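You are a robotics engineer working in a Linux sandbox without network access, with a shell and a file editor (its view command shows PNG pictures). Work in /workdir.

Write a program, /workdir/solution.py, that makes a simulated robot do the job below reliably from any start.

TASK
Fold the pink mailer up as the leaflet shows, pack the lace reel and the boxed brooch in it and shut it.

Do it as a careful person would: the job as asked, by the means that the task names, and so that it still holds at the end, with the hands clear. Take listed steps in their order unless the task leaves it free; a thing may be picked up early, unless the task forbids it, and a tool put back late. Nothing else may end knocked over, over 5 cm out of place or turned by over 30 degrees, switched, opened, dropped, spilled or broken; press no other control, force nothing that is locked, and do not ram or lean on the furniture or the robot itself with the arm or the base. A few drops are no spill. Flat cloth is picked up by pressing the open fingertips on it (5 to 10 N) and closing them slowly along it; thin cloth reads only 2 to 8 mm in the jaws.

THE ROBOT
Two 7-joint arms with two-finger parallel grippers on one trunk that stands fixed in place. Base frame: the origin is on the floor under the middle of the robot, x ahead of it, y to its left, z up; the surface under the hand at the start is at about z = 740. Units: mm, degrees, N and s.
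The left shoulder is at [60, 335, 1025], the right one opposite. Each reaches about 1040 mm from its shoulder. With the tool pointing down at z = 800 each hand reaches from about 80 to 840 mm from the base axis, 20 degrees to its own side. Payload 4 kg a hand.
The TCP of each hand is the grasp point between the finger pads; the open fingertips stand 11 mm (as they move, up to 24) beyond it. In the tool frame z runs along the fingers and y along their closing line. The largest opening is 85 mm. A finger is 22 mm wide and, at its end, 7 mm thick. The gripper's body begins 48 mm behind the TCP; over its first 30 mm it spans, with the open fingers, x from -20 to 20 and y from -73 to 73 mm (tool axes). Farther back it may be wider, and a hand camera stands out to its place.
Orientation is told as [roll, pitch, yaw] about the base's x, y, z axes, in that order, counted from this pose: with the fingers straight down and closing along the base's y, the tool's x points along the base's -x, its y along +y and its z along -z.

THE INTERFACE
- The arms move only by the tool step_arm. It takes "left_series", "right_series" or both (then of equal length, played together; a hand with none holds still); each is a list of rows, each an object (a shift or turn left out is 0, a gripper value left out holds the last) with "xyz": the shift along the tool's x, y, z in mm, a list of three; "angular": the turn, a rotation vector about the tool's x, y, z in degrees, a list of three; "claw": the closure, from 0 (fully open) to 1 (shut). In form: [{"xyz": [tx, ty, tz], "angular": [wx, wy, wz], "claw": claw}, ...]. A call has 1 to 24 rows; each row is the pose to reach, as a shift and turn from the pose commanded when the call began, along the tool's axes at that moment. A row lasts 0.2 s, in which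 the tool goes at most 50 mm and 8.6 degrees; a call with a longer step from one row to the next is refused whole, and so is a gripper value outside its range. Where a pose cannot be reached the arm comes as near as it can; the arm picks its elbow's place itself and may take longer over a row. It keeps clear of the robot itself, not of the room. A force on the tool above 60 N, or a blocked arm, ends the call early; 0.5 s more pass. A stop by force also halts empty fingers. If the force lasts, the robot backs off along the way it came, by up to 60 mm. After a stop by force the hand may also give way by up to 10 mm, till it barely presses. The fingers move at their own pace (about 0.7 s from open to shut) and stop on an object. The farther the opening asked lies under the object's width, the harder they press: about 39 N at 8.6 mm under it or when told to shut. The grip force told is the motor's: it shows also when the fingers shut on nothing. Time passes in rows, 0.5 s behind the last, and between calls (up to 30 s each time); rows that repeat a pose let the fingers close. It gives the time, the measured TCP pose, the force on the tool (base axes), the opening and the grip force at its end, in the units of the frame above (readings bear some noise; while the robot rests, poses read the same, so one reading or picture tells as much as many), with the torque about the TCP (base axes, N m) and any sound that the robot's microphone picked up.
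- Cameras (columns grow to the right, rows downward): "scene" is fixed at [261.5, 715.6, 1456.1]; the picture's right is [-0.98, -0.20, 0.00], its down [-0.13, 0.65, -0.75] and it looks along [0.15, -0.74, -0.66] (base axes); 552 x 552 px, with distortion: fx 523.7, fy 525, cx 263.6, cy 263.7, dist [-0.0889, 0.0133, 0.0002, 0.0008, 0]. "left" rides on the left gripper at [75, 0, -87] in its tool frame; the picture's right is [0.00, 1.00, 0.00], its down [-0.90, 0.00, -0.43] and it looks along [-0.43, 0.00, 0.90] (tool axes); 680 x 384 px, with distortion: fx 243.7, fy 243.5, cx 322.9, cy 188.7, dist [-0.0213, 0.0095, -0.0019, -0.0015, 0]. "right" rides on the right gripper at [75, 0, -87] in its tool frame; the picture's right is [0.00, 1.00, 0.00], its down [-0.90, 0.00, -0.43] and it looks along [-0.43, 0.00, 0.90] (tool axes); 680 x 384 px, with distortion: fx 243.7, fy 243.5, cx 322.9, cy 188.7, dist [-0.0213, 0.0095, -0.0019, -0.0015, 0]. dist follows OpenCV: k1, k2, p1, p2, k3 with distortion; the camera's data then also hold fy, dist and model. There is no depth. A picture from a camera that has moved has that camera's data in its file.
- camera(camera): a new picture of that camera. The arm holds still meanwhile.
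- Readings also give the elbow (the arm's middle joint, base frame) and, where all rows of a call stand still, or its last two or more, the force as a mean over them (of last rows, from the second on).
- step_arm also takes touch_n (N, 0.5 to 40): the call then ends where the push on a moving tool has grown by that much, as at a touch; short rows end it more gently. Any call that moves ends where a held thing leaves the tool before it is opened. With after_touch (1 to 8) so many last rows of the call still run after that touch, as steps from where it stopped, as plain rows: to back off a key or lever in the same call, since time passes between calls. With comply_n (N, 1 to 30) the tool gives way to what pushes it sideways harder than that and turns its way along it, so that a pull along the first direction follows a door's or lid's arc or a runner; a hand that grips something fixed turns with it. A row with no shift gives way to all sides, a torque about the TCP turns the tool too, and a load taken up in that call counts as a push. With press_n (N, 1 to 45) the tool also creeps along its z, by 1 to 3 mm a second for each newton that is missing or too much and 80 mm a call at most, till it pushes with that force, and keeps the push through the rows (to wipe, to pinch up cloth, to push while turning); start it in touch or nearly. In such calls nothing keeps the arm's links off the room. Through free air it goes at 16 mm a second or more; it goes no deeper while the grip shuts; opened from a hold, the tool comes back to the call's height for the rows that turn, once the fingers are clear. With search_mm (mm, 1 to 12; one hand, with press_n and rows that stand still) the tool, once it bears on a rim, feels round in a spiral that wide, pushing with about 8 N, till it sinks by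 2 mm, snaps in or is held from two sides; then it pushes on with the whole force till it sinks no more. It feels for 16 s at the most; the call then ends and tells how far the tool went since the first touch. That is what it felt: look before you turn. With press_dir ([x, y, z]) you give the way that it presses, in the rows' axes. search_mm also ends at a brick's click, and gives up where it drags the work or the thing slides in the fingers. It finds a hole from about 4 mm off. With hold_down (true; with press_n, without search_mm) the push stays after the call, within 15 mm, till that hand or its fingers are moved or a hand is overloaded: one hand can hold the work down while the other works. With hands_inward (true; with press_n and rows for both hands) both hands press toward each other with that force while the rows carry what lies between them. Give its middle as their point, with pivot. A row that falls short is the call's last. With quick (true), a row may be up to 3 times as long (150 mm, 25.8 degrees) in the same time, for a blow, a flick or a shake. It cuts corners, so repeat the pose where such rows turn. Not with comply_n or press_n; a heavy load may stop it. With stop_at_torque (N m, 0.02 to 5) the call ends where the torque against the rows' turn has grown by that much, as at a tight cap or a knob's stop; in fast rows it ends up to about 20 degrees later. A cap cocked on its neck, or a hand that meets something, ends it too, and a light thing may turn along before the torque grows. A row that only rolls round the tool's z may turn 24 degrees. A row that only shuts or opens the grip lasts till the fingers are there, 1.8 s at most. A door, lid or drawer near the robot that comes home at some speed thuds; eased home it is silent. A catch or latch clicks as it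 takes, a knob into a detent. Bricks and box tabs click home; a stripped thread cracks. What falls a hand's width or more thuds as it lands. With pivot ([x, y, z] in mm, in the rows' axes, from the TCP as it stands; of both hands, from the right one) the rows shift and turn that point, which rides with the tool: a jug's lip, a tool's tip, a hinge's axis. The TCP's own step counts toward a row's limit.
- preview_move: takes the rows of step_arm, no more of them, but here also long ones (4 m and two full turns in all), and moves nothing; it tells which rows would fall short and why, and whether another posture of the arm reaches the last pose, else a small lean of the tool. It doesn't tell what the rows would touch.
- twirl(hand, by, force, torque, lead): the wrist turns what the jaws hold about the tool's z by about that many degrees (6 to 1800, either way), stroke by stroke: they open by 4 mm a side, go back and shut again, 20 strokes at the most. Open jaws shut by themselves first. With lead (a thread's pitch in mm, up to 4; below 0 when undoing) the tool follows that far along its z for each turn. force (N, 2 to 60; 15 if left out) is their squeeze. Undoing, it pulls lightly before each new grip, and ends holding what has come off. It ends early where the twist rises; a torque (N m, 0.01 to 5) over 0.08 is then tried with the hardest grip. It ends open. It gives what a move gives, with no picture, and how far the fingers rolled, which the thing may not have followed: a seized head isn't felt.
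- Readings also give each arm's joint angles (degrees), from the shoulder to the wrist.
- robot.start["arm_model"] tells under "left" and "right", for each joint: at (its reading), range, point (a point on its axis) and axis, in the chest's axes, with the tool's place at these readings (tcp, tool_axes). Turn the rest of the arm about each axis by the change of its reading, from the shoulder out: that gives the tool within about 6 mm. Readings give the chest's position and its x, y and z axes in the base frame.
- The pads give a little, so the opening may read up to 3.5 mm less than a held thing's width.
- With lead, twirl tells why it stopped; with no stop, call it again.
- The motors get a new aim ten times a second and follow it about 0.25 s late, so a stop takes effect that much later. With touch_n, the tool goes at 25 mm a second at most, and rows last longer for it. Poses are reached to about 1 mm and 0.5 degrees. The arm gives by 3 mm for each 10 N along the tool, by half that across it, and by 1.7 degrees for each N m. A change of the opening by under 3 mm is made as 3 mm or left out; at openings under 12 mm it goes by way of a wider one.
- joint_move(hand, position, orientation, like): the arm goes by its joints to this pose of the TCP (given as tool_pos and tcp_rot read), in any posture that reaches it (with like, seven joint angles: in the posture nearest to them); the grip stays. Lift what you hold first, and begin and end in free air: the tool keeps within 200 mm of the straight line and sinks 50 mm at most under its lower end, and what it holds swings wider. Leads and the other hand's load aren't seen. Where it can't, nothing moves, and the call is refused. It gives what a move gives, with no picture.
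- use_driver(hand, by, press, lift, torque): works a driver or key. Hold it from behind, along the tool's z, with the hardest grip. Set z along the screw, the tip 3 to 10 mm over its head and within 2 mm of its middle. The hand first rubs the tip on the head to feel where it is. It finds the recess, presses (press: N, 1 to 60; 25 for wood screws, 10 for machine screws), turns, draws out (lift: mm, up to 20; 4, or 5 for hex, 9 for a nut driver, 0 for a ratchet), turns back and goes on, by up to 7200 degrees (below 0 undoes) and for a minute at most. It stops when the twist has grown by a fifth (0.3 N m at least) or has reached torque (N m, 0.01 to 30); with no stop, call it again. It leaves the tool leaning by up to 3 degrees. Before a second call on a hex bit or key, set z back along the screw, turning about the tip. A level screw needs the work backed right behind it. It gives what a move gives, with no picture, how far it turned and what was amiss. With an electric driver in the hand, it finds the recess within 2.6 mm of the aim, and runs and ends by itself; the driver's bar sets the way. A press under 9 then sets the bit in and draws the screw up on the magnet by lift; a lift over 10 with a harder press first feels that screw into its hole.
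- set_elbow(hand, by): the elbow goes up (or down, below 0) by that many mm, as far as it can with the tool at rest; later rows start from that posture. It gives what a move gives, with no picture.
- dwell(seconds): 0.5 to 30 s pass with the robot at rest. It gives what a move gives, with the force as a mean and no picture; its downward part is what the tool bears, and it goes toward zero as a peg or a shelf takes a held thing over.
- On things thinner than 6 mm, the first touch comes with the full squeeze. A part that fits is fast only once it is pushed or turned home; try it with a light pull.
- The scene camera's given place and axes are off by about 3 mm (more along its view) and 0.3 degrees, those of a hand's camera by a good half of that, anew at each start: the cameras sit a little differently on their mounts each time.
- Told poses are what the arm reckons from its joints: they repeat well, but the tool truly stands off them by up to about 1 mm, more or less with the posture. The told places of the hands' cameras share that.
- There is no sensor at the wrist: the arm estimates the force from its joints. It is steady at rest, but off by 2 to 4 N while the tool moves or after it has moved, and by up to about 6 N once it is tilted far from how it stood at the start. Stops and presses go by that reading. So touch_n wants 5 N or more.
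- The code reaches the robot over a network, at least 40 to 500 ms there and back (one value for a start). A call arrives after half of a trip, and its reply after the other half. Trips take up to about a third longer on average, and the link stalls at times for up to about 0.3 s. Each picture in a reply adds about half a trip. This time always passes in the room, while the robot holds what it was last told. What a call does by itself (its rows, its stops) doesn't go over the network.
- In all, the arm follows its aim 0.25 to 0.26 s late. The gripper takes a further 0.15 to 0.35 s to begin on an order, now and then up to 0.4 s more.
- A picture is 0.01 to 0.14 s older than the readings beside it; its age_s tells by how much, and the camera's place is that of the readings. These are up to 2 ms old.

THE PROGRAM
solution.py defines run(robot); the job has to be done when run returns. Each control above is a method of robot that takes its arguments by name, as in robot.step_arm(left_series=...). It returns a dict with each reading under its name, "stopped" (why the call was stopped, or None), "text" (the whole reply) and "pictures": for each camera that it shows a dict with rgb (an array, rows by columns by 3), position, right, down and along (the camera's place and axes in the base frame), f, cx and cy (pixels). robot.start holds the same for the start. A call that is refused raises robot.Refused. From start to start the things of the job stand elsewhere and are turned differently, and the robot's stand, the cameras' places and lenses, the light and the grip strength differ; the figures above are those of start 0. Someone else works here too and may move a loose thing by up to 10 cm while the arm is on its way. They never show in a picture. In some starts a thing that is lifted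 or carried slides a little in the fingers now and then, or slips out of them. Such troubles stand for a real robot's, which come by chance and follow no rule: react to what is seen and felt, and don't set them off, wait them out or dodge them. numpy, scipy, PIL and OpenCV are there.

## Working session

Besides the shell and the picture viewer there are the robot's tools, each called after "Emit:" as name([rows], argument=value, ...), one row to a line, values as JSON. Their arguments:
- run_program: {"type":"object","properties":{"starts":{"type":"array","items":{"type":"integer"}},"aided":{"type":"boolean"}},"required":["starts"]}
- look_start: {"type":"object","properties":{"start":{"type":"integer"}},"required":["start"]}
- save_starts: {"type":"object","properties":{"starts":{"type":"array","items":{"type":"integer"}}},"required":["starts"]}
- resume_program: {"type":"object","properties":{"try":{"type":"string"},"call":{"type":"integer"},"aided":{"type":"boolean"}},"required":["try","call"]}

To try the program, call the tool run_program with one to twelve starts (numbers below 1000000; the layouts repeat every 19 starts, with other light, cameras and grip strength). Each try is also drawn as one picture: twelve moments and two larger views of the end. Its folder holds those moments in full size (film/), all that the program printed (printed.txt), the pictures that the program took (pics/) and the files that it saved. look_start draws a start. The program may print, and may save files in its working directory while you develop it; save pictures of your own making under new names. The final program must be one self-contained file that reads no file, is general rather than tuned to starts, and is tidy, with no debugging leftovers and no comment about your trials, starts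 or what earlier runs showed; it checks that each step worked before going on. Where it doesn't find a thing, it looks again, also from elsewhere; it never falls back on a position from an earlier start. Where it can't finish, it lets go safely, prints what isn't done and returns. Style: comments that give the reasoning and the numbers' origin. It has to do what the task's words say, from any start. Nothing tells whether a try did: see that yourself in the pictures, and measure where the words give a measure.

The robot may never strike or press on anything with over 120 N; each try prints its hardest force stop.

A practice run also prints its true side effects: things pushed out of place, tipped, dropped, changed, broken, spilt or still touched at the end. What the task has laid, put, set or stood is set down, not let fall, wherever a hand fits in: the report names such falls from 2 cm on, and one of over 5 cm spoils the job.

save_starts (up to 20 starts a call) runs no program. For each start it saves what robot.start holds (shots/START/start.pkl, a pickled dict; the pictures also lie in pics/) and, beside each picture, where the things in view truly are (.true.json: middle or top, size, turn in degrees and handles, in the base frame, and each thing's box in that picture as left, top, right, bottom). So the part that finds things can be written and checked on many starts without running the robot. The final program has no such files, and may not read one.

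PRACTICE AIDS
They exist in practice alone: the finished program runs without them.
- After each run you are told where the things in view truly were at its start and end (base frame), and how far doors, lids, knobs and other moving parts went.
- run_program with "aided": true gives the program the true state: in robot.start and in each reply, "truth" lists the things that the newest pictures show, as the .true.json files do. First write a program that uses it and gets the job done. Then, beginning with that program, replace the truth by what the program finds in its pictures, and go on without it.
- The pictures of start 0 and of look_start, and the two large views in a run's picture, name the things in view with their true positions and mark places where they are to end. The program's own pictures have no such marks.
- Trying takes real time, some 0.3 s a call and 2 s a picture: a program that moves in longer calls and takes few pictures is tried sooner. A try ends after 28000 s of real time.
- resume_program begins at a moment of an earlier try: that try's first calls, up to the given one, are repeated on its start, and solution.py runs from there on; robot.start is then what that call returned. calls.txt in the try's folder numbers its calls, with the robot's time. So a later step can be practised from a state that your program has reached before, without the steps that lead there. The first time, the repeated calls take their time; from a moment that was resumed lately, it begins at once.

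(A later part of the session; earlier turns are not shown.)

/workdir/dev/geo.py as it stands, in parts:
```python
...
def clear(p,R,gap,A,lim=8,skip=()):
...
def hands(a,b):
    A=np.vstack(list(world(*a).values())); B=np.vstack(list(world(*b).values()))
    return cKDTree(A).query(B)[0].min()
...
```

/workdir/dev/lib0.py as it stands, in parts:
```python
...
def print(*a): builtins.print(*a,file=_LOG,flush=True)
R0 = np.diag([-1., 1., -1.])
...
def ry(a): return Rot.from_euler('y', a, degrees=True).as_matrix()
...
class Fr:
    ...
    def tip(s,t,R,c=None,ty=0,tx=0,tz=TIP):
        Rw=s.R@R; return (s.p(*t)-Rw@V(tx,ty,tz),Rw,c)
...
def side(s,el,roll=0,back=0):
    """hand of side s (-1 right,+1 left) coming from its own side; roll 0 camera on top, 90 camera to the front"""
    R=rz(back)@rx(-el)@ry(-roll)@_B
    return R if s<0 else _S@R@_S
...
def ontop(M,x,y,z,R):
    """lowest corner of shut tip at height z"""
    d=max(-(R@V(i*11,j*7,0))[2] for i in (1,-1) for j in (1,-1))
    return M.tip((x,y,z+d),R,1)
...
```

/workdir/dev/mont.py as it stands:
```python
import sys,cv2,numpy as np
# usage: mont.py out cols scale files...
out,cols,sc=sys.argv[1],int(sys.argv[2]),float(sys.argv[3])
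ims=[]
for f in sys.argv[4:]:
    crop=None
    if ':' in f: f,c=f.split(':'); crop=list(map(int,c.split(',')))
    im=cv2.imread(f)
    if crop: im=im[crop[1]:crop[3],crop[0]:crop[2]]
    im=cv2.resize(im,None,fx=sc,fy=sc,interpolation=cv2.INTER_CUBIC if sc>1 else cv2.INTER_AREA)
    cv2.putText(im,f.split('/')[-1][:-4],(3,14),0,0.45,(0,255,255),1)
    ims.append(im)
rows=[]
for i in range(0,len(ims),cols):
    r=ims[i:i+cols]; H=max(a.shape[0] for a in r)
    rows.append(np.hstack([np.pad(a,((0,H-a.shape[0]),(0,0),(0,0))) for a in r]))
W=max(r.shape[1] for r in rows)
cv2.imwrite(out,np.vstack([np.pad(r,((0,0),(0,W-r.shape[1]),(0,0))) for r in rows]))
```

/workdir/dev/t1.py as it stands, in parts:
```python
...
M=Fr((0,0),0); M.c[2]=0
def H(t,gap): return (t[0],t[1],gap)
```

Emit:
resume_program(try="runs/030_start0", call=77, aided=true)

```text
start 0: the program ran to its end; ended at 198 s after 20 calls; force stops 0; side effects: mailer left side is still touched; mailer left inner is still touched; mailer right front ear is still touched; mailer right back ear is still touched; picture: runs/033_start0/film.png
truly, at the start (base frame, mm): pink mailer middle [376.0, -24.0, 741.0], turned -91.0 degrees; lace reel middle [366.0, 316.0, 749.0], turned -76.0 degrees; pink mailer inside top [380.0, -24.0, 743.0], turned -91.0 degrees; boxed brooch middle [427.0, -339.0, 749.0], turned 124.0 degrees; pink mailer right back ear middle [455.0, -128.0, 741.0], turned to 0.0 degrees (shut 90.0, open 0.0); pink mailer right inner wall middle [373.0, -208.0, 741.0], turned to -0.0 degrees (shut 90.0, open 0.0); pink mailer right lid wing middle [538.0, -122.0, 741.0], turned to 0.0 degrees (shut 90.0, open 0.0); pink mailer right wall top middle [373.0, -174.0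, 741.0], turned to -0.0 degrees (shut 90.0, open 0.0); pink mailer left inner wall middle [379.0, 160.0, 741.0], turned to -0.0 degrees (shut 90.0, open 0.0); pink mailer left wall top middle [378.0, 126.0, 741.0], turned to -0.0 degrees (shut 90.0, open 0.0); pink mailer left back ear middle [459.0, 77.0, 741.0], turned to 0.0 degrees (shut 90.0, open 0.0); pink mailer left outer wall middle [378.0, 91.0, 741.0], turned to -0.0 degrees (shut 90.0, open 0.0); pink mailer right outer wall middle [374.0, -139.0, 741.0], turned to -0.0 degrees (shut 90.0, open 0.0); pink mailer left lid wing middle [542.0, 68.0, 741.0], turned to 0.0 degrees (shut 90.0, open 0.0); pink mailer left front ear middle [296.0, 80.0, 741.0], turned to -0.0 degrees (shut 90.0, open 0.0); pink mailer back wall middle [459.0, -26.0, 741.0], turned to -0.0 degrees (shut 90.0, open 0.0)
truly, at the end (base frame, mm): pink mailer middle [435.0, 8.0, 772.0], turned -86.0 degrees; lace reel middle [366.0, 316.0, 749.0], turned -76.0 degrees; pink mailer inside top [439.0, 8.0, 773.0], turned -86.0 degrees; pink mailer left wall top middle [437.0, 75.0, 855.0], turned to 35.5 degrees (shut 90.0, open 0.0); pink mailer left inner wall middle [436.0, 58.0, 831.0], turned to 104.5 degrees (shut 90.0, open 0.0); pink mailer left outer wall middle [433.0, 83.0, 822.0], turned to 87.5 degrees (shut 90.0, open 0.0); pink mailer left front ear middle [400.0, 76.0, 826.0], turned to 89.2 degrees (shut 90.0, open 0.0); pink mailer right back ear middle [491.0, -91.0, 775.0], turned to 30.3 degrees (shut 90.0, open 0.0); pink mailer right outer wall middle [443.0, -104.0, 750.0], turned to 7.5 degrees (shut 90.0, open 0.0); pink mailer right front ear middle [408.0, -90.0, 787.0], turned to 62.2 degrees (shut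 90.0, open 0.0); pink mailer left back ear middle [469.0, 82.0, 820.0], turned to 88.8 degrees (shut 90.0, open 0.0); pink mailer right wall top middle [446.0, -139.0, 746.0], turned to 2.9 degrees (shut 90.0, open 0.0); pink mailer right lid wing middle [515.0, -103.0, 852.0], turned to -1.4 degrees (shut 90.0, open 0.0); pink mailer right inner wall middle [449.0, -173.0, 746.0], turned to 2.6 degrees (shut 90.0, open 0.0); pink mailer left lid wing middle [505.0, 81.0, 896.0], turned to -5.3 degrees (shut 90.0, open 0.0); pink mailer front wall middle [382.0, -4.0, 807.0], turned to 80.0 degrees (shut 90.0, open 0.0)
truly, parts that move: pink mailer right back ear turns from 90 (shut) to 0 (open) degrees: 0 at the start, 0 to 81.1 on the way, 30.3 at the end; pink mailer right inner wall turns from 90 (shut) to 0 (open) degrees: -0 at the start, -0 to 2.6 on the way, 2.6 at the end; pink mailer right lid wing turns from 90 (shut) to 0 (open) degrees: 0 at the start, -2.4 to 0 on the way, -1.4 at the end; pink mailer right wall top turns from 90 (shut) to 0 (open) degrees: -0 at the start, -0 to 2.9 on the way, 2.9 at the end; pink mailer left inner wall turns from 90 (shut) to 0 (open) degrees: -0 at the start, -0 to 126.3 on the way, 104.5 at the end; pink mailer left wall top turns from 90 (shut) to 0 (open) degrees: -0 at the start, -0.9 to 56.1 on the way, 35.5 at the end; pink mailer left back ear turns from 90 (shut) to 0 (open) degrees: 0 at the start, 0 to 93.8 on the way, 88.8 at the end; pink mailer left outer wall turns from 90 (shut) to 0 (open) degrees: -0 at the start, -0 to 91.1 on the way, 87.5 at the end
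```

```bash
cd /workdir; dev/L; ls runs/033_start0/pics runs/033_start0/film
```

```text
/workdir/runs/033_start0
 [457.0, -13.0, 741.0] -90.0 0 bw=79 fw=90 lbe=90 lfe=90 liw=101 llw=-5 low=90 lwt=12 l=15 rbe=81 rfe=88 row=1
free t=168 F[0.2 1.1 0.2] e[0. 0. 0.] [457.0, -12.0, 741.0] -90.0 0 bw=79 fw=81 lbe=81 lfe=89 liw=101 llw=-5 low=44 lwt=12 l=15 rbe=81 rfe=88 row=1
on ears t=172 F[-0.1  2.6 10.9] e[0. 0. 0.] [458.0, -10.0, 742.0] -89.0 0 bw=78 fw=82 lbe=81 lfe=89 liw=101 llw=-5 low=44 lwt=12 l=15 rbe=81 rfe=88
drawn t=174 F[ 0.7  1.8 14.6] e[0. 0. 0.] [457.0, -10.0, 741.0] -89.0 0 bw=78 fw=84 lbe=81 lfe=89 liw=101 llw=-5 low=44 lwt=12 l=15 rbe=81 rfe=86
 t=174.0 l p[428.9 173.1 821.9] e[-0.1  0.6 -0.1] F[ 0.7  2.8 -0.9] g0.0/32 | r p[459.5 -99.7 809.6] e[0. 0. 0.] F[ 0.7  1.8 14.6] g25.5/0
rest t=178 F[-0.2  3.5  0. ] e[ 0.7  1.1 -0.7] [457.0, -10.0, 741.0] -89.0 0 bw=78 fw=85 lbe=81 lfe=89 liw=52 llw=-5 low=44 lwt=1 l=15 rbe=80 rfe=85
up t=181 F[0.1 5.6 1.1] e[ 0.8  2.8 -1. ] [457.0, -10.0, 742.0] -89.0 1 bw=78 fw=87 lbe=91 lfe=92 liw=52 llw=-5 low=90 lwt=4 l=15 rbe=78 rfe=86 row=1
p1 t=182 F[-2.1  5.2  8.2] e[0.4 1.8 2.9] [454.0, -23.0, 741.0] -90.0 0 bw=78 fw=87 lbe=91 lfe=95 liw=62 llw=-5 low=91 lwt=8 l=15 rbe=78 rfe=100 rlw=-2 row=1
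p2 t=183 F[-3.9  9.4 17.4] e[0.4 3.4 8.6] [454.0, -23.0, 741.0] -90.0 0 bw=78 fw=87 lbe=93 lfe=109 liw=68 llw=-5 low=91 lwt=17 l=15 rbe=78 rfe=101 rlw=-2 row=1
p3 t=184 F[-4.6  8.3 25.9] e[ 0.5  1.7 12.4] [454.0, -23.0, 741.0] -90.0 0 bw=78 fw=87 lbe=94 lfe=112 liw=69 llw=-5 low=91 lwt=34 l=15 rbe=78 rfe=101 rlw=-2 row=1
rest t=188 F[-1.   2.7  0. ] e[-0.7  0.8 -0.3] [454.0, -23.0, 741.0] -90.0 0 bw=78 fw=91 lbe=81 lfe=89 liw=53 llw=-5 low=51 lwt=15 l=15 rbe=77 rfe=100 rlw=-2 row=1
w2b t=190 F[0.6 3.3 0.9] e[ 0.5  0.8 -1. ] [454.0, -23.0, 741.0] -90.0 0 bw=78 fw=92 lbe=86 lfe=89 liw=65 llw=-5 low=80 lwt=18 l=15 rbe=77 rfe=100 rlw=-2 row=1
over t=193 F[ 0.6 -2.3  2.5] e[ 1.3 -1.5  1.8] [454.0, -23.0, 741.0] -90.0 0 bw=78 fw=92 lbe=90 lfe=90 liw=126 llw=-5 low=90 lwt=34 l=15 rbe=76 rfe=100 rlw=-2 row=1
shut t=196 F[-2.6  2.4  2.7] e[-0.4  1.6 -0.6] [450.0, -9.0, 741.0] -90.0 0 bw=78 fw=91 lbe=90 lfe=90 liw=123 llw=-5 low=90 lwt=56 l=15 rbe=46 rfe=65 rlw=-1
 t=195.5 l p[444.   71.4 785.6] e[-0.4  1.6 -0.6] F[-2.6  2.4  2.7] g9.1/40 | r p[459.1 -99.4 798.4] e[ -0.4   0.3 -11.2] F[-1.1  0.3 16.3] g25.5/0
free t=197 F[-0.7  0.3  0.3] e[ 0.1  0.8 -0.5] [435.0, 8.0, 772.0] -86.0 14 bw=79 fw=81 lbe=89 lfe=89 liw=105 llw=-5 low=88 lwt=36 l=15 rbe=30 rfe=62 riw=3 rlw=-1 row=8
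runs/033_start0/film:
00_145s.png
01_153s.png
02_153s.png
03_161s.png
04_163s.png
05_163s.png
06_174s.png
07_174s.png
08_183s.png
09_193s.png
10_193s.png
11_198s.png

runs/033_start0/pics:
112_scene.json
112_scene.png
119_right.json
119_right.png
126_left.json
126_left.png
130_left.json
130_left.png
134_left.json
134_left.png
```

View /workdir/runs/033_start0/film.png

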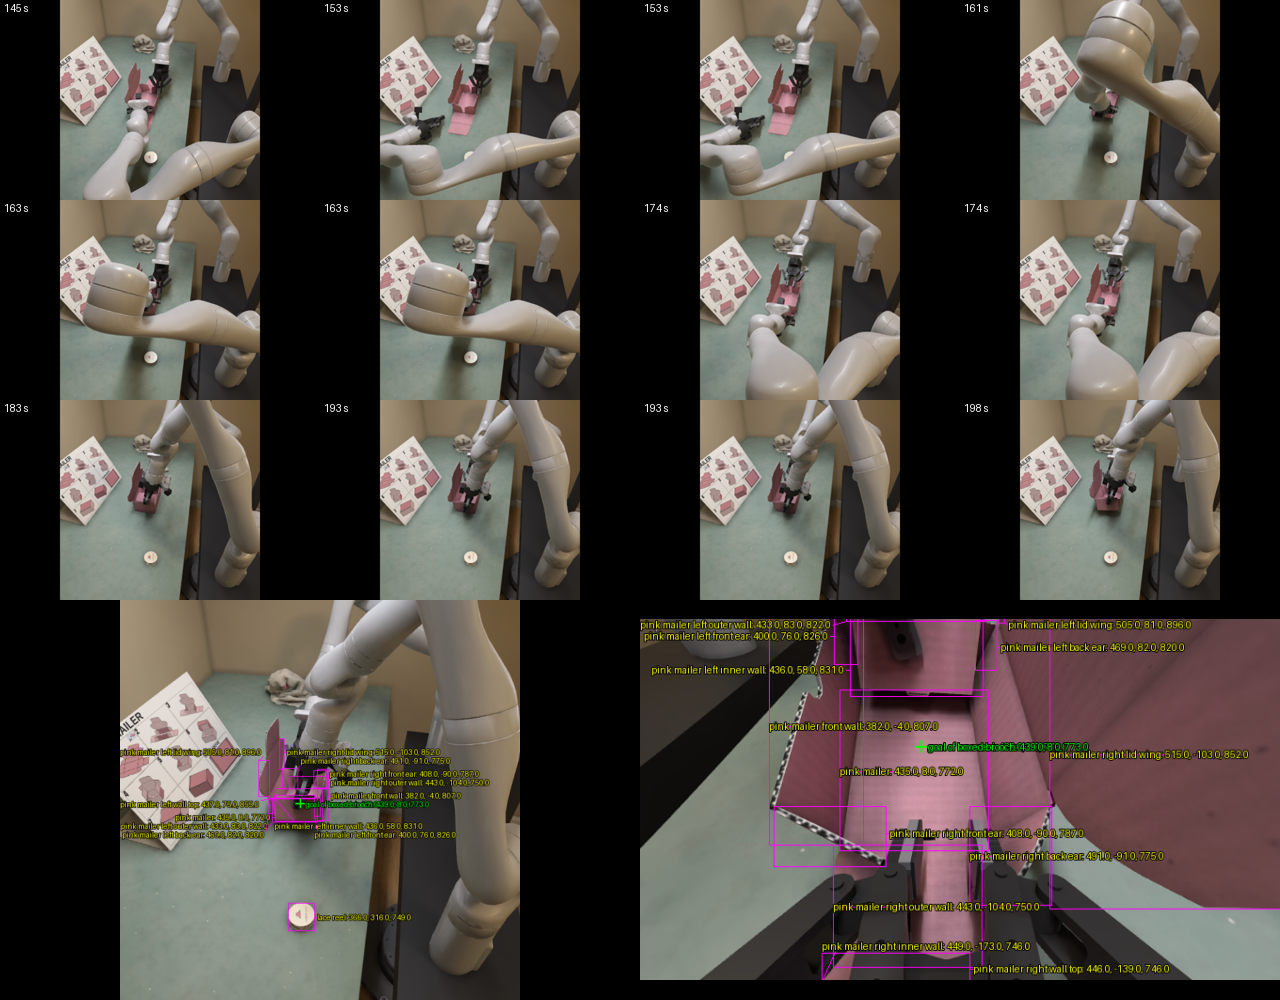

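```bash
cd /workdir; python3 dev/mont.py v/a.png 2 1 runs/033_start0/pics/119_right.png runs/033_start0/pics/126_left.png runs/033_start0/pics/130_left.png runs/033_start0/pics/134_left.png; cat dev/geo.py; cat dev/t1.py
```

```text
import numpy as np, cv2
from scipy.spatial.transform import Rotation as Rot
from scipy.spatial import cKDTree
def V(*a): return np.array(a,float)
def boxpts(x,y,z,s=3.):
    g=[np.linspace(a,b,max(2,int(abs(b-a)/s)+1)) for a,b in (x,y,z)]
    P=np.stack(np.meshgrid(*g,indexing='ij'),-1)
    m=np.ones(P.shape[:3],bool); m[1:-1,1:-1,1:-1]=False
    return P[m]
def bar(a,b,r,hx):
    a,b=V(*a),V(*b); L=np.linalg.norm(b-a); u=(b-a)/L; n=V(-u[1],u[0])
    P=boxpts((-hx,hx),(-r*.7,L+r*.7),(-r,r)); yz=a+P[:,1:2]*u+P[:,2:3]*n
    return np.c_[P[:,0],yz]
def cyl(r,z0,z1):
    a,z=np.meshgrid(np.linspace(0,6.283,50),np.arange(z0,z1,5.)); return np.c_[r*np.cos(a.ravel()),r*np.sin(a.ravel()),z.ravel()]
def tipz(gap): return -32.7+np.sqrt(57.15**2-(gap/2-5.2+9.5)**2*0-(gap/2+0.0-5.0)**2*1.0) if False else 24-57.15*(np.cos(np.arcsin(4.5/57.15))-np.cos(np.arcsin((gap/2+4.5)/57.15)))*13/24.5
def grip(gap):
    g=gap/2; t=tipz(gap); P={'pad':[],'link':[]}
    for s in (1,-1):
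        m=V(1,s,1); k=g/42.5
        P['pad']+=[boxpts((-11,11),(g,g+7),(t-37,t),2)*m, boxpts((-11,11),(g+7,g+13),(t-39,t-6),2)*m]
        P['link']+=[bar((g+12,t-45),(g+24+3*k,t-47),6,14)*m, bar((g+24+3*k,t-47),(57+9*k**.5,-64-25*k),6,17)*m, bar((g+10,t-45),(13,-82),6,19)*m]
    P={k:np.vstack(v) for k,v in P.items()}
    P['palm']=np.vstack([boxpts((-20,20),(-22,22),(-70,-48)),boxpts((-20,20),(-42,42),(-100,-70))])
    P['body']=np.vstack([cyl(38,-215,-93),cyl(46,-355,-215)])
    P['block']=boxpts((-55,-30),(-18,18),(-125,-80))
    P['cam']=np.vstack([boxpts((66,101),(-15,15),(-117,-81)),boxpts((38,70),(-5,5),(-125,-102)),boxpts((38,82),(-45,45),(-180,-140),5)])
    return P
def mir(p): return [(x,-y) for x,y in p]
ear=[(54.5,79.8),(112,79.8),(111,103.5),(96.5,128),(58.5,128),(54.5,124)]
wing=[(116.5,72),(121,90),(131,105),(143,117),(157,127),(187,127),(206,72)]
PAN={'base':(None,None,None,[(-51.6,-83.2),(51.6,-83.2),(51.6,83.2),(-51.6,83.2)]),
 'fw':('base',(-51.6,0),(0,1),[(-113.5,-79.8),(-51.6,-79.8),(-51.6,79.8),(-113.5,79.8)]),
 'bw':('base',(51.6,0),(0,-1),[(114.8,-79.8),(51.6,-79.8),(51.6,79.8),(114.8,79.8)]),
 'l':('bw',(114.8,0),(0,-1),[(114.8,-72),(214.2,-72),(214.2,72),(114.8,72)]),
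 'tf':('l',(214.2,0),(0,-1),[(214.2,-69),(255,-69),(266,-64),(270.4,-53),(270.4,53),(266,64),(255,69),(214.2,69)])}
for n,s in (('l',1),('r',-1)):
    f=(lambda p:p) if s>0 else mir
    PAN[n+'be']=('bw',(0,s*79.8),(s,0),f(ear)); PAN[n+'fe']=('fw',(0,s*79.8),(s,0),f([(-x,y) for x,y in ear]))
    PAN[n+'lw']=('l',(0,s*72),(s,0),f(wing))
    PAN[n+'ow']=('base',(0,s*83.2),(s,0),f([(-53,83.2),(53,83.2),(53,146.3),(-53,146.3)]))
    PAN[n+'wt']=(n+'ow',(0,s*146.3),(s,0),f([(-49,146.3),(49,146.3),(49,153),(-49,153)]))
    PAN[n+'iw']=(n+'wt',(0,s*153),(s,0),f([(-48.5,153),(48.5,153),(46,214.5),(-46,214.5)]))
def xf(n,A):
    par,p,ax,_=PAN[n]
    if par is None: return np.eye(3),V(0,0,1.4)
    R,t=xf(par,A); Q=Rot.from_rotvec(V(*ax,0)*np.radians(A.get(n,0))).as_matrix(); p=V(*p,0)
    return R@Q, t+R@(p-Q@p)
def polydist(q,poly):
    poly=np.array(poly,float); a=poly; b=np.roll(poly,-1,0); d=b-a
    t=np.clip(((q[:,None]-a)*d).sum(-1)/(d*d).sum(-1),0,1); e=q[:,None]-a-t[...,None]*d
    cr=d[:,0]*(q[:,None,1]-a[:,1])-d[:,1]*(q[:,None,0]-a[:,0]); ins=(cr>=0).all(1)|(cr<=0).all(1)
    return np.where(ins,0,np.linalg.norm(e,axis=-1).min(1))
def world(p,R,gap): return {k:v@R.T+p for k,v in grip(gap).items()}
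def clear(p,R,gap,A,lim=8,skip=()):
    out=[]
    for k,W in world(p,R,gap).items():
        if W[:,2].min()<lim: out.append('%s-table %.0f'%(k,W[:,2].min()))
        for n in PAN:
            if n in skip: continue
            Q,t=xf(n,A); q=(W-t)@Q; q=q[abs(q[:,2])<lim+2]
            if len(q):
                d=np.hypot(polydist(q[:,:2],PAN[n][3]),q[:,2]).min()-1.4
                if d<lim: out.append('%s-%s %.0f'%(k,n,d))
    return ', '.join(out)
def hands(a,b):
    A=np.vstack(list(world(*a).values())); B=np.vstack(list(world(*b).values()))
    return cKDTree(A).query(B)[0].min()
def draw(H,A,fn=None,sc=1.1):
    ims=[]
    for (u,v,o) in ((V(1,0,0),V(0,0,-1),(200,300)),(V(0,-1,0),V(0,0,-1),(250,300)),(V(0,-1,0),V(-1,0,0),(250,200))):
        im=np.full((int(340*sc),int(500*sc),3),255,np.uint8); pr=lambda X:(np.c_[X@u+o[0],X@v+o[1]]*sc).astype(np.int32)
        for i,h in enumerate(H):
            for k,W in world(*h).items():
                q=pr(W); m=(q[:,0]>=0)&(q[:,0]<im.shape[1])&(q[:,1]>=0)&(q[:,1]<im.shape[0]); im[q[m,1],q[m,0]]=((0,0,0),(200,80,0))[i%2]
        for n in PAN:
            Q,t=xf(n,A); P=np.c_[np.array(PAN[n][3]),np.zeros(len(PAN[n][3]))]@Q.T+t
            cv2.polylines(im,[pr(P)],True,(160,60,255),1)
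        ims.append(im)
    im=np.hstack(ims)
    if fn: cv2.imwrite(fn,im)
    return im
import sys; sys.path.insert(0,'/workdir/dev')
from geo import *
exec(open('/workdir/dev/lib0.py').read().replace("_LOG=open('log.txt','w')","_LOG=sys.stdout"))
M=Fr((0,0),0); M.c[2]=0
def H(t,gap): return (t[0],t[1],gap)
```

View /workdir/v/a.png

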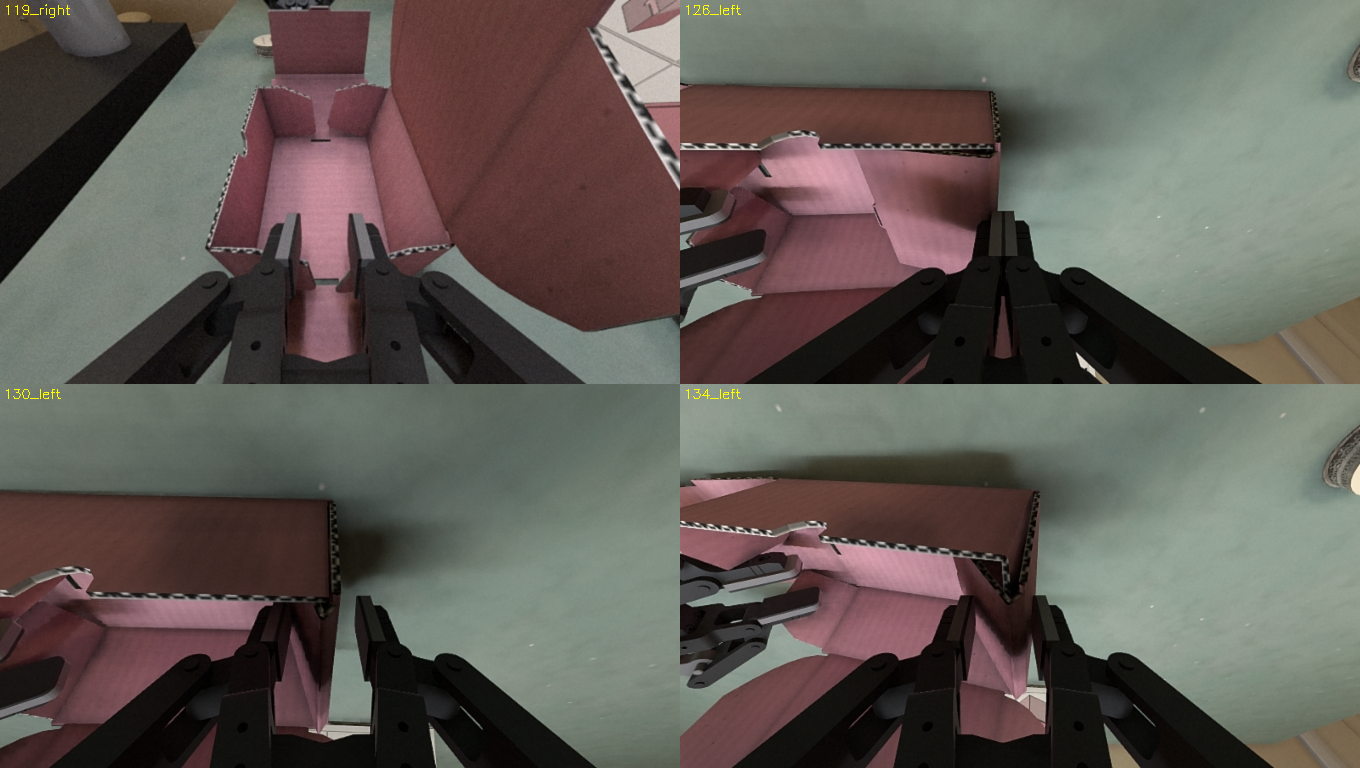

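```bash
cd /workdir; for r in 026 027 028 029 030; do echo == $r; cut -c1-200 runs/${r}_start0/log.txt | tail -22; done
```

```text
== 026
 [457.0, -13.0, 741.0] -90.0 0 bw=74 fw=81 lbe=-5 liw=1 lwt=-1 l=15 rbe=-2
hold t=114 F[-2.7  1.5 20.8] e[0. 0. 0.] [457.0, -11.0, 742.0] -90.0 0 bw=73 fw=90 lbe=-5 liw=1 lwt=-1 l=15 rbe=-2
in t=118 F[1.6 2.8 2.6] e[-0.  -0.2  0.7] [457.0, -11.0, 742.0] -90.0 0 bw=73 fw=90 lbe=-5 liw=1 lwt=-1 l=15 rbe=-2 rfe=169
out t=120 F[-1.   3.5  3.8] e[ 0.3 -0.7  0.7] [457.0, -11.0, 742.0] -90.0 0 bw=73 fw=90 lbe=-5 liw=1 lwt=-1 l=15 rbe=-2 rfe=88
in t=124 F[-1.9 -0.1  5.6] e[0.3 0.3 1. ] [457.0, -12.0, 741.0] -90.0 0 bw=72 fw=90 lbe=-5 liw=1 lwt=-1 l=16 rbe=157 rfe=100
out t=126 F[-1.6  1.9  2.7] e[ 0.3 -1.   0.5] [457.0, -12.0, 742.0] -90.0 0 bw=71 fw=90 lbe=-5 liw=1 lwt=-1 l=16 rbe=81 rfe=88
hold t=135 F[-0.7 -0.7 20.7] e[0. 0. 0.] [456.0, -11.0, 742.0] -90.0 0 bw=71 fw=90 lbe=-5 liw=1 lwt=-1 l=15 rbe=81 rfe=88
in t=138 F[ 1.5  3.2 -1. ] e[-0.7 -0.5  0.4] [456.0, -11.0, 741.0] -90.0 0 bw=71 fw=90 lbe=-5 lfe=172 liw=1 lwt=-1 l=15 rbe=81 rfe=88
out t=141 F[ 0.5  2.5 -2.1] e[-0.6  0.4  0.8] [456.0, -11.0, 742.0] -90.0 0 bw=71 fw=90 lbe=-5 lfe=89 liw=1 lwt=-1 l=15 rbe=81 rfe=88
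in t=145 F[-0.5  2.6  1.5] e[-0.4 -0.2  0.9] [456.0, -11.0, 742.0] -90.0 0 bw=73 fw=90 lbe=156 lfe=102 liw=1 lwt=-1 l=15 rbe=81 rfe=88
out t=147 F[ 0.9  2.9 -0.1] e[-0.7 -0.3  0.8] [456.0, -11.0, 741.0] -90.0 0 bw=73 fw=90 lbe=81 lfe=89 liw=1 lwt=-1 l=15 rbe=81 rfe=88
lift t=153 F[0.1 1.6 0.5] e[-0.6  0.1  0.8] [457.0, -13.0, 742.0] -90.0 0 bw=73 fw=90 lbe=81 lfe=89 liw=61 low=7 lwt=8 l=15 rbe=81 rfe=88
arc t=155 F[ 0.   3.3 -0.7] e[ 0.  -0.4  1. ] [457.0, -13.0, 741.0] -90.0 0 bw=73 fw=90 lbe=81 lfe=89 liw=64 low=34 lwt=10 l=15 rbe=81 rfe=88
peak t=156 F[-1.4  3.1  3.2] e[-0.8 -0.9  1.2] [457.0, -13.0, 741.0] -90.0 0 bw=73 fw=90 lbe=90 lfe=90 liw=100 low=90 lwt=12 l=15 rbe=81 rfe=88
rest t=161 F[-0.3  2.4 -0.3] e[-0.6 -0.1  0.7] [457.0, -12.0, 742.0] -90.0 0 bw=73 fw=90 lbe=81 lfe=89 liw=52 low=44 lwt=1 l=15 rbe=81 rfe=88
w2a t=163 F[ 0.5  3.3 -0.7] e[-0.9 -0.1  0.6] [457.0, -12.0, 742.0] -90.0 0 bw=73 fw=90 lbe=81 lfe=89 liw=52 low=44 lwt=1 l=15 rbe=81 rfe=88
w2b t=165 F[-0.1  2.9  0.2] e[-0.3 -0.2  1.1] [457.0, -12.0, 741.0] -90.0 0 bw=73 fw=90 lbe=89 lfe=89 liw=68 low=89 lwt=4 l=15 rbe=81 rfe=88
over t=168 F[-0.5  1.4  5.2] e[ 0.8 -2.   4.7] [457.0, -12.0, 741.0] -90.0 0 bw=73 fw=90 lbe=90 lfe=90 liw=128 llw=-5 low=90 lwt=18 l=15 rbe=81 rfe=88
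shut t=172 F[0.9 2.3 4.2] e[0.2 0.8 2.4] [457.0, -10.0, 741.0] -90.0 0 bw=73 fw=90 lbe=90 lfe=90 liw=124 llw=-5 low=90 lwt=55 l=15 rbe=81 rfe=88
 t=171.6 l p[445.   69.8 783.6] e[0.2 0.8 2.4] F[0.9 2.3 4.2] g9.6/27 | r p[406.3 -63.7 796.9] e[ 0.8  1.3 -1.9] F[ 0.6  0.8 18.4] g2.9/34
free t=174 F[-1.5 -0.7  0. ] e[-0.2 -0.7  0.2] [457.0, -10.0, 742.0] -90.0 0 bw=73 fw=90 lbe=82 lfe=89 liw=72 llw=-5 low=51 lwt=26 l=15 rbe=81 rfe=88
== 027
 [457.0, -10.0, 741.0] -90.0 0 bw=73 fw=90 lbe=90 lfe=90 liw=123 llw=-5 low=90 lwt=56 l=15 rbe=81 rfe=88
tilt t=174 F[-10.8  -4.9  -1.2] e[-6.5 -5.6 -3.8] [470.0, -13.0, 742.0] -94.0 0 bw=74 fw=88 lbe=90 lfe=90 liw=122 llw=-5 low=90 lwt=46 l=15 rbe=81 rfe=88
 t=174.5 l p[461.7  63.9 785.9] e[-6.5 -5.6 -3.8] F[-10.8  -4.9  -1.2] g17.9/8 | r p[414.  -63.  796.9] e[ 7.8  0.6 -0.2] F[ 5.7  6.6 18.4] g3.9/35
z22 t=176 F[-8.7 -2.  10.6] e[-4.3 -5.5  1.5] [470.0, -13.0, 741.0] -94.0 0 bw=74 fw=88 lbe=90 lfe=90 liw=123 llw=-5 low=90 lwt=47 l=15 rbe=81 rfe=88
z16 t=177 F[-4.7 -0.2 15.2] e[-2.3 -5.1  3.9] [470.0, -13.0, 741.0] -94.0 0 bw=74 fw=88 lbe=90 lfe=90 liw=123 llw=-5 low=90 lwt=47 l=15 rbe=81 rfe=88
z12 t=178 F[-6.5  0.6 18.3] e[-2.4 -6.7  5.5] [469.0, -13.0, 741.0] -93.0 0 bw=74 fw=88 lbe=90 lfe=90 liw=122 llw=-5 low=90 lwt=45 l=15 rbe=81 rfe=88
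z8 t=179 F[-8.5  2.  26.3] e[-2.5 -6.7  9.5] [469.0, -13.0, 741.0] -93.0 0 bw=74 fw=88 lbe=90 lfe=90 liw=122 llw=-5 low=90 lwt=45 l=15 rbe=81 rfe=88
shut t=182 F[-7.5 -1.2 28.5] e[-2.6 -4.8  8.5] [469.0, -13.0, 741.0] -93.0 0 bw=75 fw=88 lbe=90 lfe=90 liw=124 llw=-5 low=90 lwt=48 l=15 rbe=81 rfe=88
 t=182.3 l p[465.6  64.7 776.2] e[-2.6 -4.8  8.5] F[-7.5 -1.2 28.5] g16.1/32 | r p[413.8 -63.9 796.5] e[ 7.6 -0.3 -0.6] F[ 5.8  3.2 22.7] g3.6/34
free t=186 F[0.  1.1 0.8] e[-0.6 -1.3 -2.1] [463.0, -10.0, 742.0] -90.0 0 bw=75 fw=88 lbe=81 lfe=89 liw=80 llw=-5 low=66 lwt=29 l=15 rbe=81 rfe=88
== 028
 [457.0, -10.0, 741.0] -90.0 0 bw=73 fw=90 lbe=90 lfe=90 liw=123 llw=-5 low=90 lwt=56 l=15 rbe=81 rfe=88
re t=176 F[ 0.5  2.9 -5.6] e[ 0.2  0.1 -3.5] [457.0, -10.0, 744.0] -90.0 2 bw=74 fw=91 lbe=90 lfe=90 liw=124 llw=-5 low=90 lwt=55 l=15 rbe=81 rfe=88 row=1
 t=176.0 l p[445.1  69.8 788. ] e[ 0.2  0.1 -3.5] F[ 0.5  2.9 -5.6] g9.1/38 | r p[406.2 -63.6 797.1] e[0. 0. 0.] F[-2.5  1.7 20.3] g2.9/33
z0 t=177 F[-0.5  6.5  8. ] e[0.4 0.3 3.2] [457.0, -10.0, 743.0] -90.0 2 bw=74 fw=91 lbe=90 lfe=90 liw=123 llw=-5 low=90 lwt=56 l=15 rbe=81 rfe=88 row=1
 t=177.4 l p[445.3  70.  786.7] e[0.4 0.3 3.2] F[-0.5  6.5  8. ] g9.1/38 | r p[406.5 -63.5 796.9] e[ 0.3  0.1 -0.2] F[-0.9  2.9 19.4] g2.9/34
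z-4 t=179 F[-1.8  7.7 14.5] e[0.7 0.2 6.8] [458.0, -10.0, 742.0] -90.0 1 bw=74 fw=91 lbe=90 lfe=90 liw=123 llw=-5 low=90 lwt=56 l=15 rbe=81 rfe=88 row=1
 t=178.7 l p[445.6  69.9 786.3] e[0.7 0.2 6.8] F[-1.8  7.7 14.5] g9.1/38 | r p[406.9 -63.6 796.9] e[ 0.7  0.  -0.2] F[ 0.6  2.8 19.9] g3.1/34
z-7 t=180 F[-3.1  9.1 19.8] e[1.  0.  9.3] [458.0, -10.0, 742.0] -90.0 1 bw=74 fw=91 lbe=90 lfe=90 liw=123 llw=-5 low=90 lwt=56 l=15 rbe=81 rfe=88 row=1
 t=179.7 l p[445.9  69.7 785.8] e[1.  0.  9.3] F[-3.1  9.1 19.8] g9.1/38 | r p[407.4 -63.8 796.8] e[ 1.2 -0.2 -0.3] F[ 2.4  2.1 18.2] g3.1/34
z-10 t=181 F[-2.6  9.4 25.3] e[ 1.4 -0.2 11.6] [458.0, -11.0, 742.0] -90.0 0 bw=74 fw=91 lbe=90 lfe=90 liw=123 llw=-5 low=90 lwt=57 l=15 rbe=81 rfe=88 row=1
 t=180.8 l p[446.3  69.5 785.1] e[ 1.4 -0.2 11.6] F[-2.6  9.4 25.3] g9.1/38 | r p[407.7 -64.  796.7] e[ 1.5 -0.4 -0.4] F[ 2.8  1.6 18.6] g3.1/34
free t=184 F[-0.8  1.3 -0.6] e[-0.1 -0.3 -1.6] [457.0, -10.0, 742.0] -90.0 0 bw=75 fw=90 lbe=82 lfe=89 liw=72 llw=-5 low=52 lwt=31 l=15 rbe=81 rfe=88 row=1
== 029
 [457.0, -13.0, 741.0] -90.0 0 bw=73 fw=90 lbe=90 lfe=90 liw=100 low=90 lwt=12 l=15 rbe=81 rfe=88
rest t=161 F[-0.2  2.5 -0.4] e[ 0.3  0.7 -0.5] [457.0, -12.0, 741.0] -90.0 0 bw=73 fw=90 lbe=81 lfe=89 liw=52 low=44 lwt=1 l=15 rbe=81 rfe=88
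up t=164 F[-0.4  5.3  3.2] e[ 0.6  2.3 -0.1] [457.0, -12.0, 742.0] -90.0 0 bw=73 fw=90 lbe=90 lfe=91 liw=52 low=90 lwt=5 l=15 rbe=81 rfe=88
p1 t=165 F[-1.7  7.9 16.1] e[1.5 1.9 6.8] [457.0, -12.0, 741.0] -90.0 0 bw=73 fw=89 lbe=97 lfe=110 liw=53 low=91 lwt=59 l=15 rbe=81 rfe=88
p2 t=166 F[-2.6 10.9 24.5] e[ 1.8  4.5 11.3] [457.0, -12.0, 741.0] -90.0 0 bw=73 fw=90 lbe=98 lfe=115 liw=52 low=91 lwt=63 l=15 rbe=81 rfe=88
p3 t=167 F[-3.8 12.7 31.3] e[ 1.9  3.8 14.7] [457.0, -12.0, 741.0] -90.0 0 bw=73 fw=90 lbe=100 lfe=117 liw=52 low=91 lwt=67 l=15 rbe=81 rfe=88
rest t=171 F[0.5 3.7 0.3] e[ 0.2  0.9 -0.9] [458.0, -12.0, 742.0] -90.0 0 bw=73 fw=90 lbe=81 lfe=89 liw=51 llw=-5 low=51 lwt=35 l=15 rbe=81 rfe=88
w2b t=173 F[0.3 5.2 1. ] e[ 0.5  1.4 -0.3] [458.0, -12.0, 741.0] -90.0 0 bw=73 fw=90 lbe=89 lfe=89 liw=52 llw=-5 low=89 lwt=35 l=15 rbe=81 rfe=88
over t=176 F[0.4 1.1 2.2] e[ 0.3  0.5 -0.1] [458.0, -12.0, 741.0] -90.0 0 bw=73 fw=90 lbe=93 lfe=90 liw=95 llw=-5 low=90 lwt=55 l=15 rbe=81 rfe=88
shut t=179 F[-1.1  2.3  1.7] e[0.5 1.6 0.4] [458.0, -12.0, 741.0] -90.0 0 bw=73 fw=90 lbe=90 lfe=90 liw=123 llw=-5 low=90 lwt=57 l=15 rbe=81 rfe=88
 t=179.1 l p[446.3  68.6 786.6] e[0.5 1.6 0.4] F[-1.1  2.3  1.7] g9.1/38 | r p[406.7 -65.2 796.6] e[ 0.7  1.4 -1.3] F[-1.4  1.2 17.9] g2.9/34
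free t=181 F[-1.6  0.5  0.1] e[ 0.   0.7 -0.7] [458.0, -11.0, 742.0] -90.0 0 bw=73 fw=90 lbe=82 lfe=89 liw=65 llw=-5 low=51 lwt=35 l=15 rbe=81 rfe=88
== 030
 [456.0, -11.0, 742.0] -90.0 0 bw=73 fw=90 lbe=81 lfe=89 liw=1 llw=-5 lwt=-1 rbe=81 rfe=88
nudge t=152 F[ 1.2  3.5 -1.9] e[ 0.5  0.7 -0.4] [456.0, -11.0, 743.0] -90.0 2 bw=93 fw=92 lbe=81 lfe=89 liw=1 llw=-5 lwt=-1 l=15 rbe=81 rfe=88 row=1
nudged t=153 F[ 0.8  2.2 -1.1] e[ 0.2 -0.2 -0.7] [456.0, -11.0, 742.0] -90.0 0 bw=81 fw=90 lbe=81 lfe=89 liw=1 llw=-5 lwt=-1 l=15 rbe=81 rfe=88 row=1
lift t=160 F[-0.9  2.5 -0.7] e[0.2 0.  0.1] [457.0, -14.0, 742.0] -90.0 0 bw=80 fw=90 lbe=81 lfe=89 liw=57 llw=-5 low=8 lwt=9 l=15 rbe=81 rfe=88 row=1
arc t=161 F[-1.3  2.6  0.6] e[0.5 0.5 0. ] [457.0, -13.0, 742.0] -90.0 0 bw=80 fw=90 lbe=81 lfe=89 liw=61 llw=-5 low=34 lwt=11 l=15 rbe=81 rfe=88 row=1
peak t=163 F[0.3 3.  2.7] e[ 0.4 -0.7  0.9] [457.0, -13.0, 741.0] -90.0 0 bw=80 fw=90 lbe=90 lfe=90 liw=101 llw=-5 low=90 lwt=12 l=15 rbe=81 rfe=88 row=1
rest t=168 F[-0.7  3.9 -0.5] e[ 0.7 -0.1 -0.6] [457.0, -12.0, 742.0] -90.0 0 bw=79 fw=90 lbe=81 lfe=89 liw=51 llw=-5 low=43 lwt=1 l=15 rbe=81 rfe=88 row=1
up t=170 F[-0.9  5.   1.6] e[0.2 0.5 0.1] [458.0, -12.0, 741.0] -90.0 0 bw=79 fw=90 lbe=90 lfe=90 liw=51 llw=-5 low=90 lwt=3 l=15 rbe=81 rfe=88 row=1
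p1 t=172 F[-1.4  7.1 14.5] e[1.5 1.6 7.4] [458.0, -12.0, 741.0] -90.0 0 bw=79 fw=89 lbe=93 lfe=108 liw=58 llw=-5 low=91 lwt=50 l=15 rbe=81 rfe=88 row=1
p2 t=173 F[-3.3 11.4 24.7] e[ 1.9  3.4 11. ] [458.0, -12.0, 741.0] -90.0 0 bw=78 fw=90 lbe=95 lfe=113 liw=55 llw=-5 low=91 lwt=63 l=15 rbe=81 rfe=88 row=1
p3 t=174 F[-3.8  9.  29.7] e[ 2.   2.8 14.5] [458.0, -12.0, 741.0] -90.0 0 bw=78 fw=90 lbe=97 lfe=114 liw=52 llw=-5 low=91 lwt=70 l=15 rbe=81 rfe=88 row=1
rest t=177 F[0.9 3.5 0.3] e[ 0.7 -0.2  0.8] [458.0, -12.0, 742.0] -90.0 0 bw=78 fw=90 lbe=81 lfe=89 liw=50 llw=-5 low=50 lwt=37 l=15 rbe=81 rfe=88 row=1
w2b t=180 F[ 1.4  4.5 -0.9] e[0.8 0.4 0. ] [458.0, -12.0, 742.0] -90.0 0 bw=77 fw=90 lbe=88 lfe=89 liw=52 llw=-5 low=87 lwt=37 l=15 rbe=81 rfe=88 row=1
over t=182 F[-0.4  0.3  2.2] e[ 0.2 -0.5  0.6] [458.0, -12.0, 742.0] -90.0 0 bw=77 fw=90 lbe=89 lfe=89 liw=88 llw=-5 low=89 lwt=62 l=15 rbe=81 rfe=88 row=1
shut t=185 F[-1.8  0.1  1.8] e[ 0.6  0.  -0.5] [458.0, -11.0, 742.0] -90.0 0 bw=78 fw=90 lbe=90 lfe=90 liw=118 llw=-5 low=90 lwt=62 l=15 rbe=81 rfe=88 row=1
 t=185.3 l p[445.4  69.  785.7] e[ 0.6  0.  -0.5] F[-1.8  0.1  1.8] g9.1/38 | r p[406.8 -65.  796.2] e[ 1.2 -0.2 -2.1] F[ 0.4  0.2 19.4] g2.9/34
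free t=187 F[-0.5 -0.1 -0.1] e[0.3 1.2 0.4] [458.0, -11.0, 742.0] -90.0 0 bw=78 fw=90 lbe=82 lfe=89 liw=63 llw=-5 low=51 lwt=37 l=15 rbe=81 rfe=88 row=1
```

```bash
cd /workdir; tail -22 runs/030_start0/calls.txt | cut -c1-150; cat > /tmp/t.py <<'E'
exec(open('/workdir/dev/t1.py').read())
A=dict(fw=90,bw=78,l=15,lbe=90,lfe=90,low=90,lwt=62,liw=118,rbe=81,rfe=88)
for tl,xl in ((15,-5),(30,-15),(35,-20)):
  L=H(M.tip((xl,80,23),ry(-tl)@R0,1),9)
  print('L',clear(*L,A))
  for el,roll,back,x in ((45,0,-10,25),(40,0,-10,28),(50,0,-10,30),(35,0,-8,25)):
    R=side(-1,el,roll,back); Rr=H(ontop(M,x,78,68,R),0)
    print(' ',el,roll,back,x,'hands %.0f'%hands(L,Rr),clear(*Rr,A))
E
python3 /tmp/t.py
```

```text
69 144.6 s step_arm
70 147.0 s step_arm
71 147.4 s camera
72 151.5 s step_arm
73 153.2 s step_arm
74 156.9 s step_arm
75 159.9 s step_arm
76 161.4 s step_arm
77 163.1 s step_arm
78 167.6 s step_arm
79 170.3 s step_arm
80 171.6 s step_arm
81 172.7 s step_arm
82 174.0 s step_arm
83 174.4 s camera
84 177.3 s step_arm
85 179.9 s step_arm
86 182.5 s step_arm
87 182.9 s camera
88 185.3 s step_arm
89 187.1 s step_arm
90 187.5 s camera
L pad-lbe 3, pad-lfe 3, pad-low -0, pad-lwt 2, pad-liw 0, link-lfe 7, link-low 4, link-lwt 4, link-liw 4
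  45 0 -10 25 hands 0 pad-lwt 3, pad-liw 3, link-l -1, palm-l 1, palm-tf 2, cam-tf 1
  40 0 -10 28 hands 0 pad-lwt 3, pad-liw 3, link-l -1, palm-l -0, palm-tf 1, cam-tf -0
  50 0 -10 30 hands 0 pad-lwt 3, pad-liw 3, link-l -1, palm-l -1, palm-tf -1, body-l 5, body-tf 3, cam-tf 5
  35 0 -8 25 hands 0 pad-lwt 3, pad-liw 3, link-l -1, palm-l 1, palm-tf 4, cam-tf 0
L pad-fw 6, pad-lfe 3, pad-low -0, pad-lwt 3, pad-liw 0, link-fw -1, link-lfe 7, link-low 4, link-lwt 4, link-liw 4
  45 0 -10 25 hands 7 pad-lwt 3, pad-liw 3, link-l -1, palm-l 1, palm-tf 2, cam-tf 1
  40 0 -10 28 hands 5 pad-lwt 3, pad-liw 3, link-l -1, palm-l -0, palm-tf 1, cam-tf -0
  50 0 -10 30 hands 5 pad-lwt 3, pad-liw 3, link-l -1, palm-l -1, palm-tf -1, body-l 5, body-tf 3, cam-tf 5
  35 0 -8 25 hands 3 pad-lwt 3, pad-liw 3, link-l -1, palm-l 1, palm-tf 4, cam-tf 0
L pad-fw -1, pad-lfe 3, pad-low -0, pad-lwt 3, pad-liw 0, link-fw -1, link-lfe 7, link-low 4, link-lwt 4, link-liw 4
  45 0 -10 25 hands 13 pad-lwt 3, pad-liw 3, link-l -1, palm-l 1, palm-tf 2, cam-tf 1
  40 0 -10 28 hands 15 pad-lwt 3, pad-liw 3, link-l -1, palm-l -0, palm-tf 1, cam-tf -0
  50 0 -10 30 hands 11 pad-lwt 3, pad-liw 3, link-l -1, palm-l -1, palm-tf -1, body-l 5, body-tf 3, cam-tf 5
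  35 0 -8 25 hands 12 pad-lwt 3, pad-liw 3, link-l -1, palm-l 1, palm-tf 4, cam-tf 0
```

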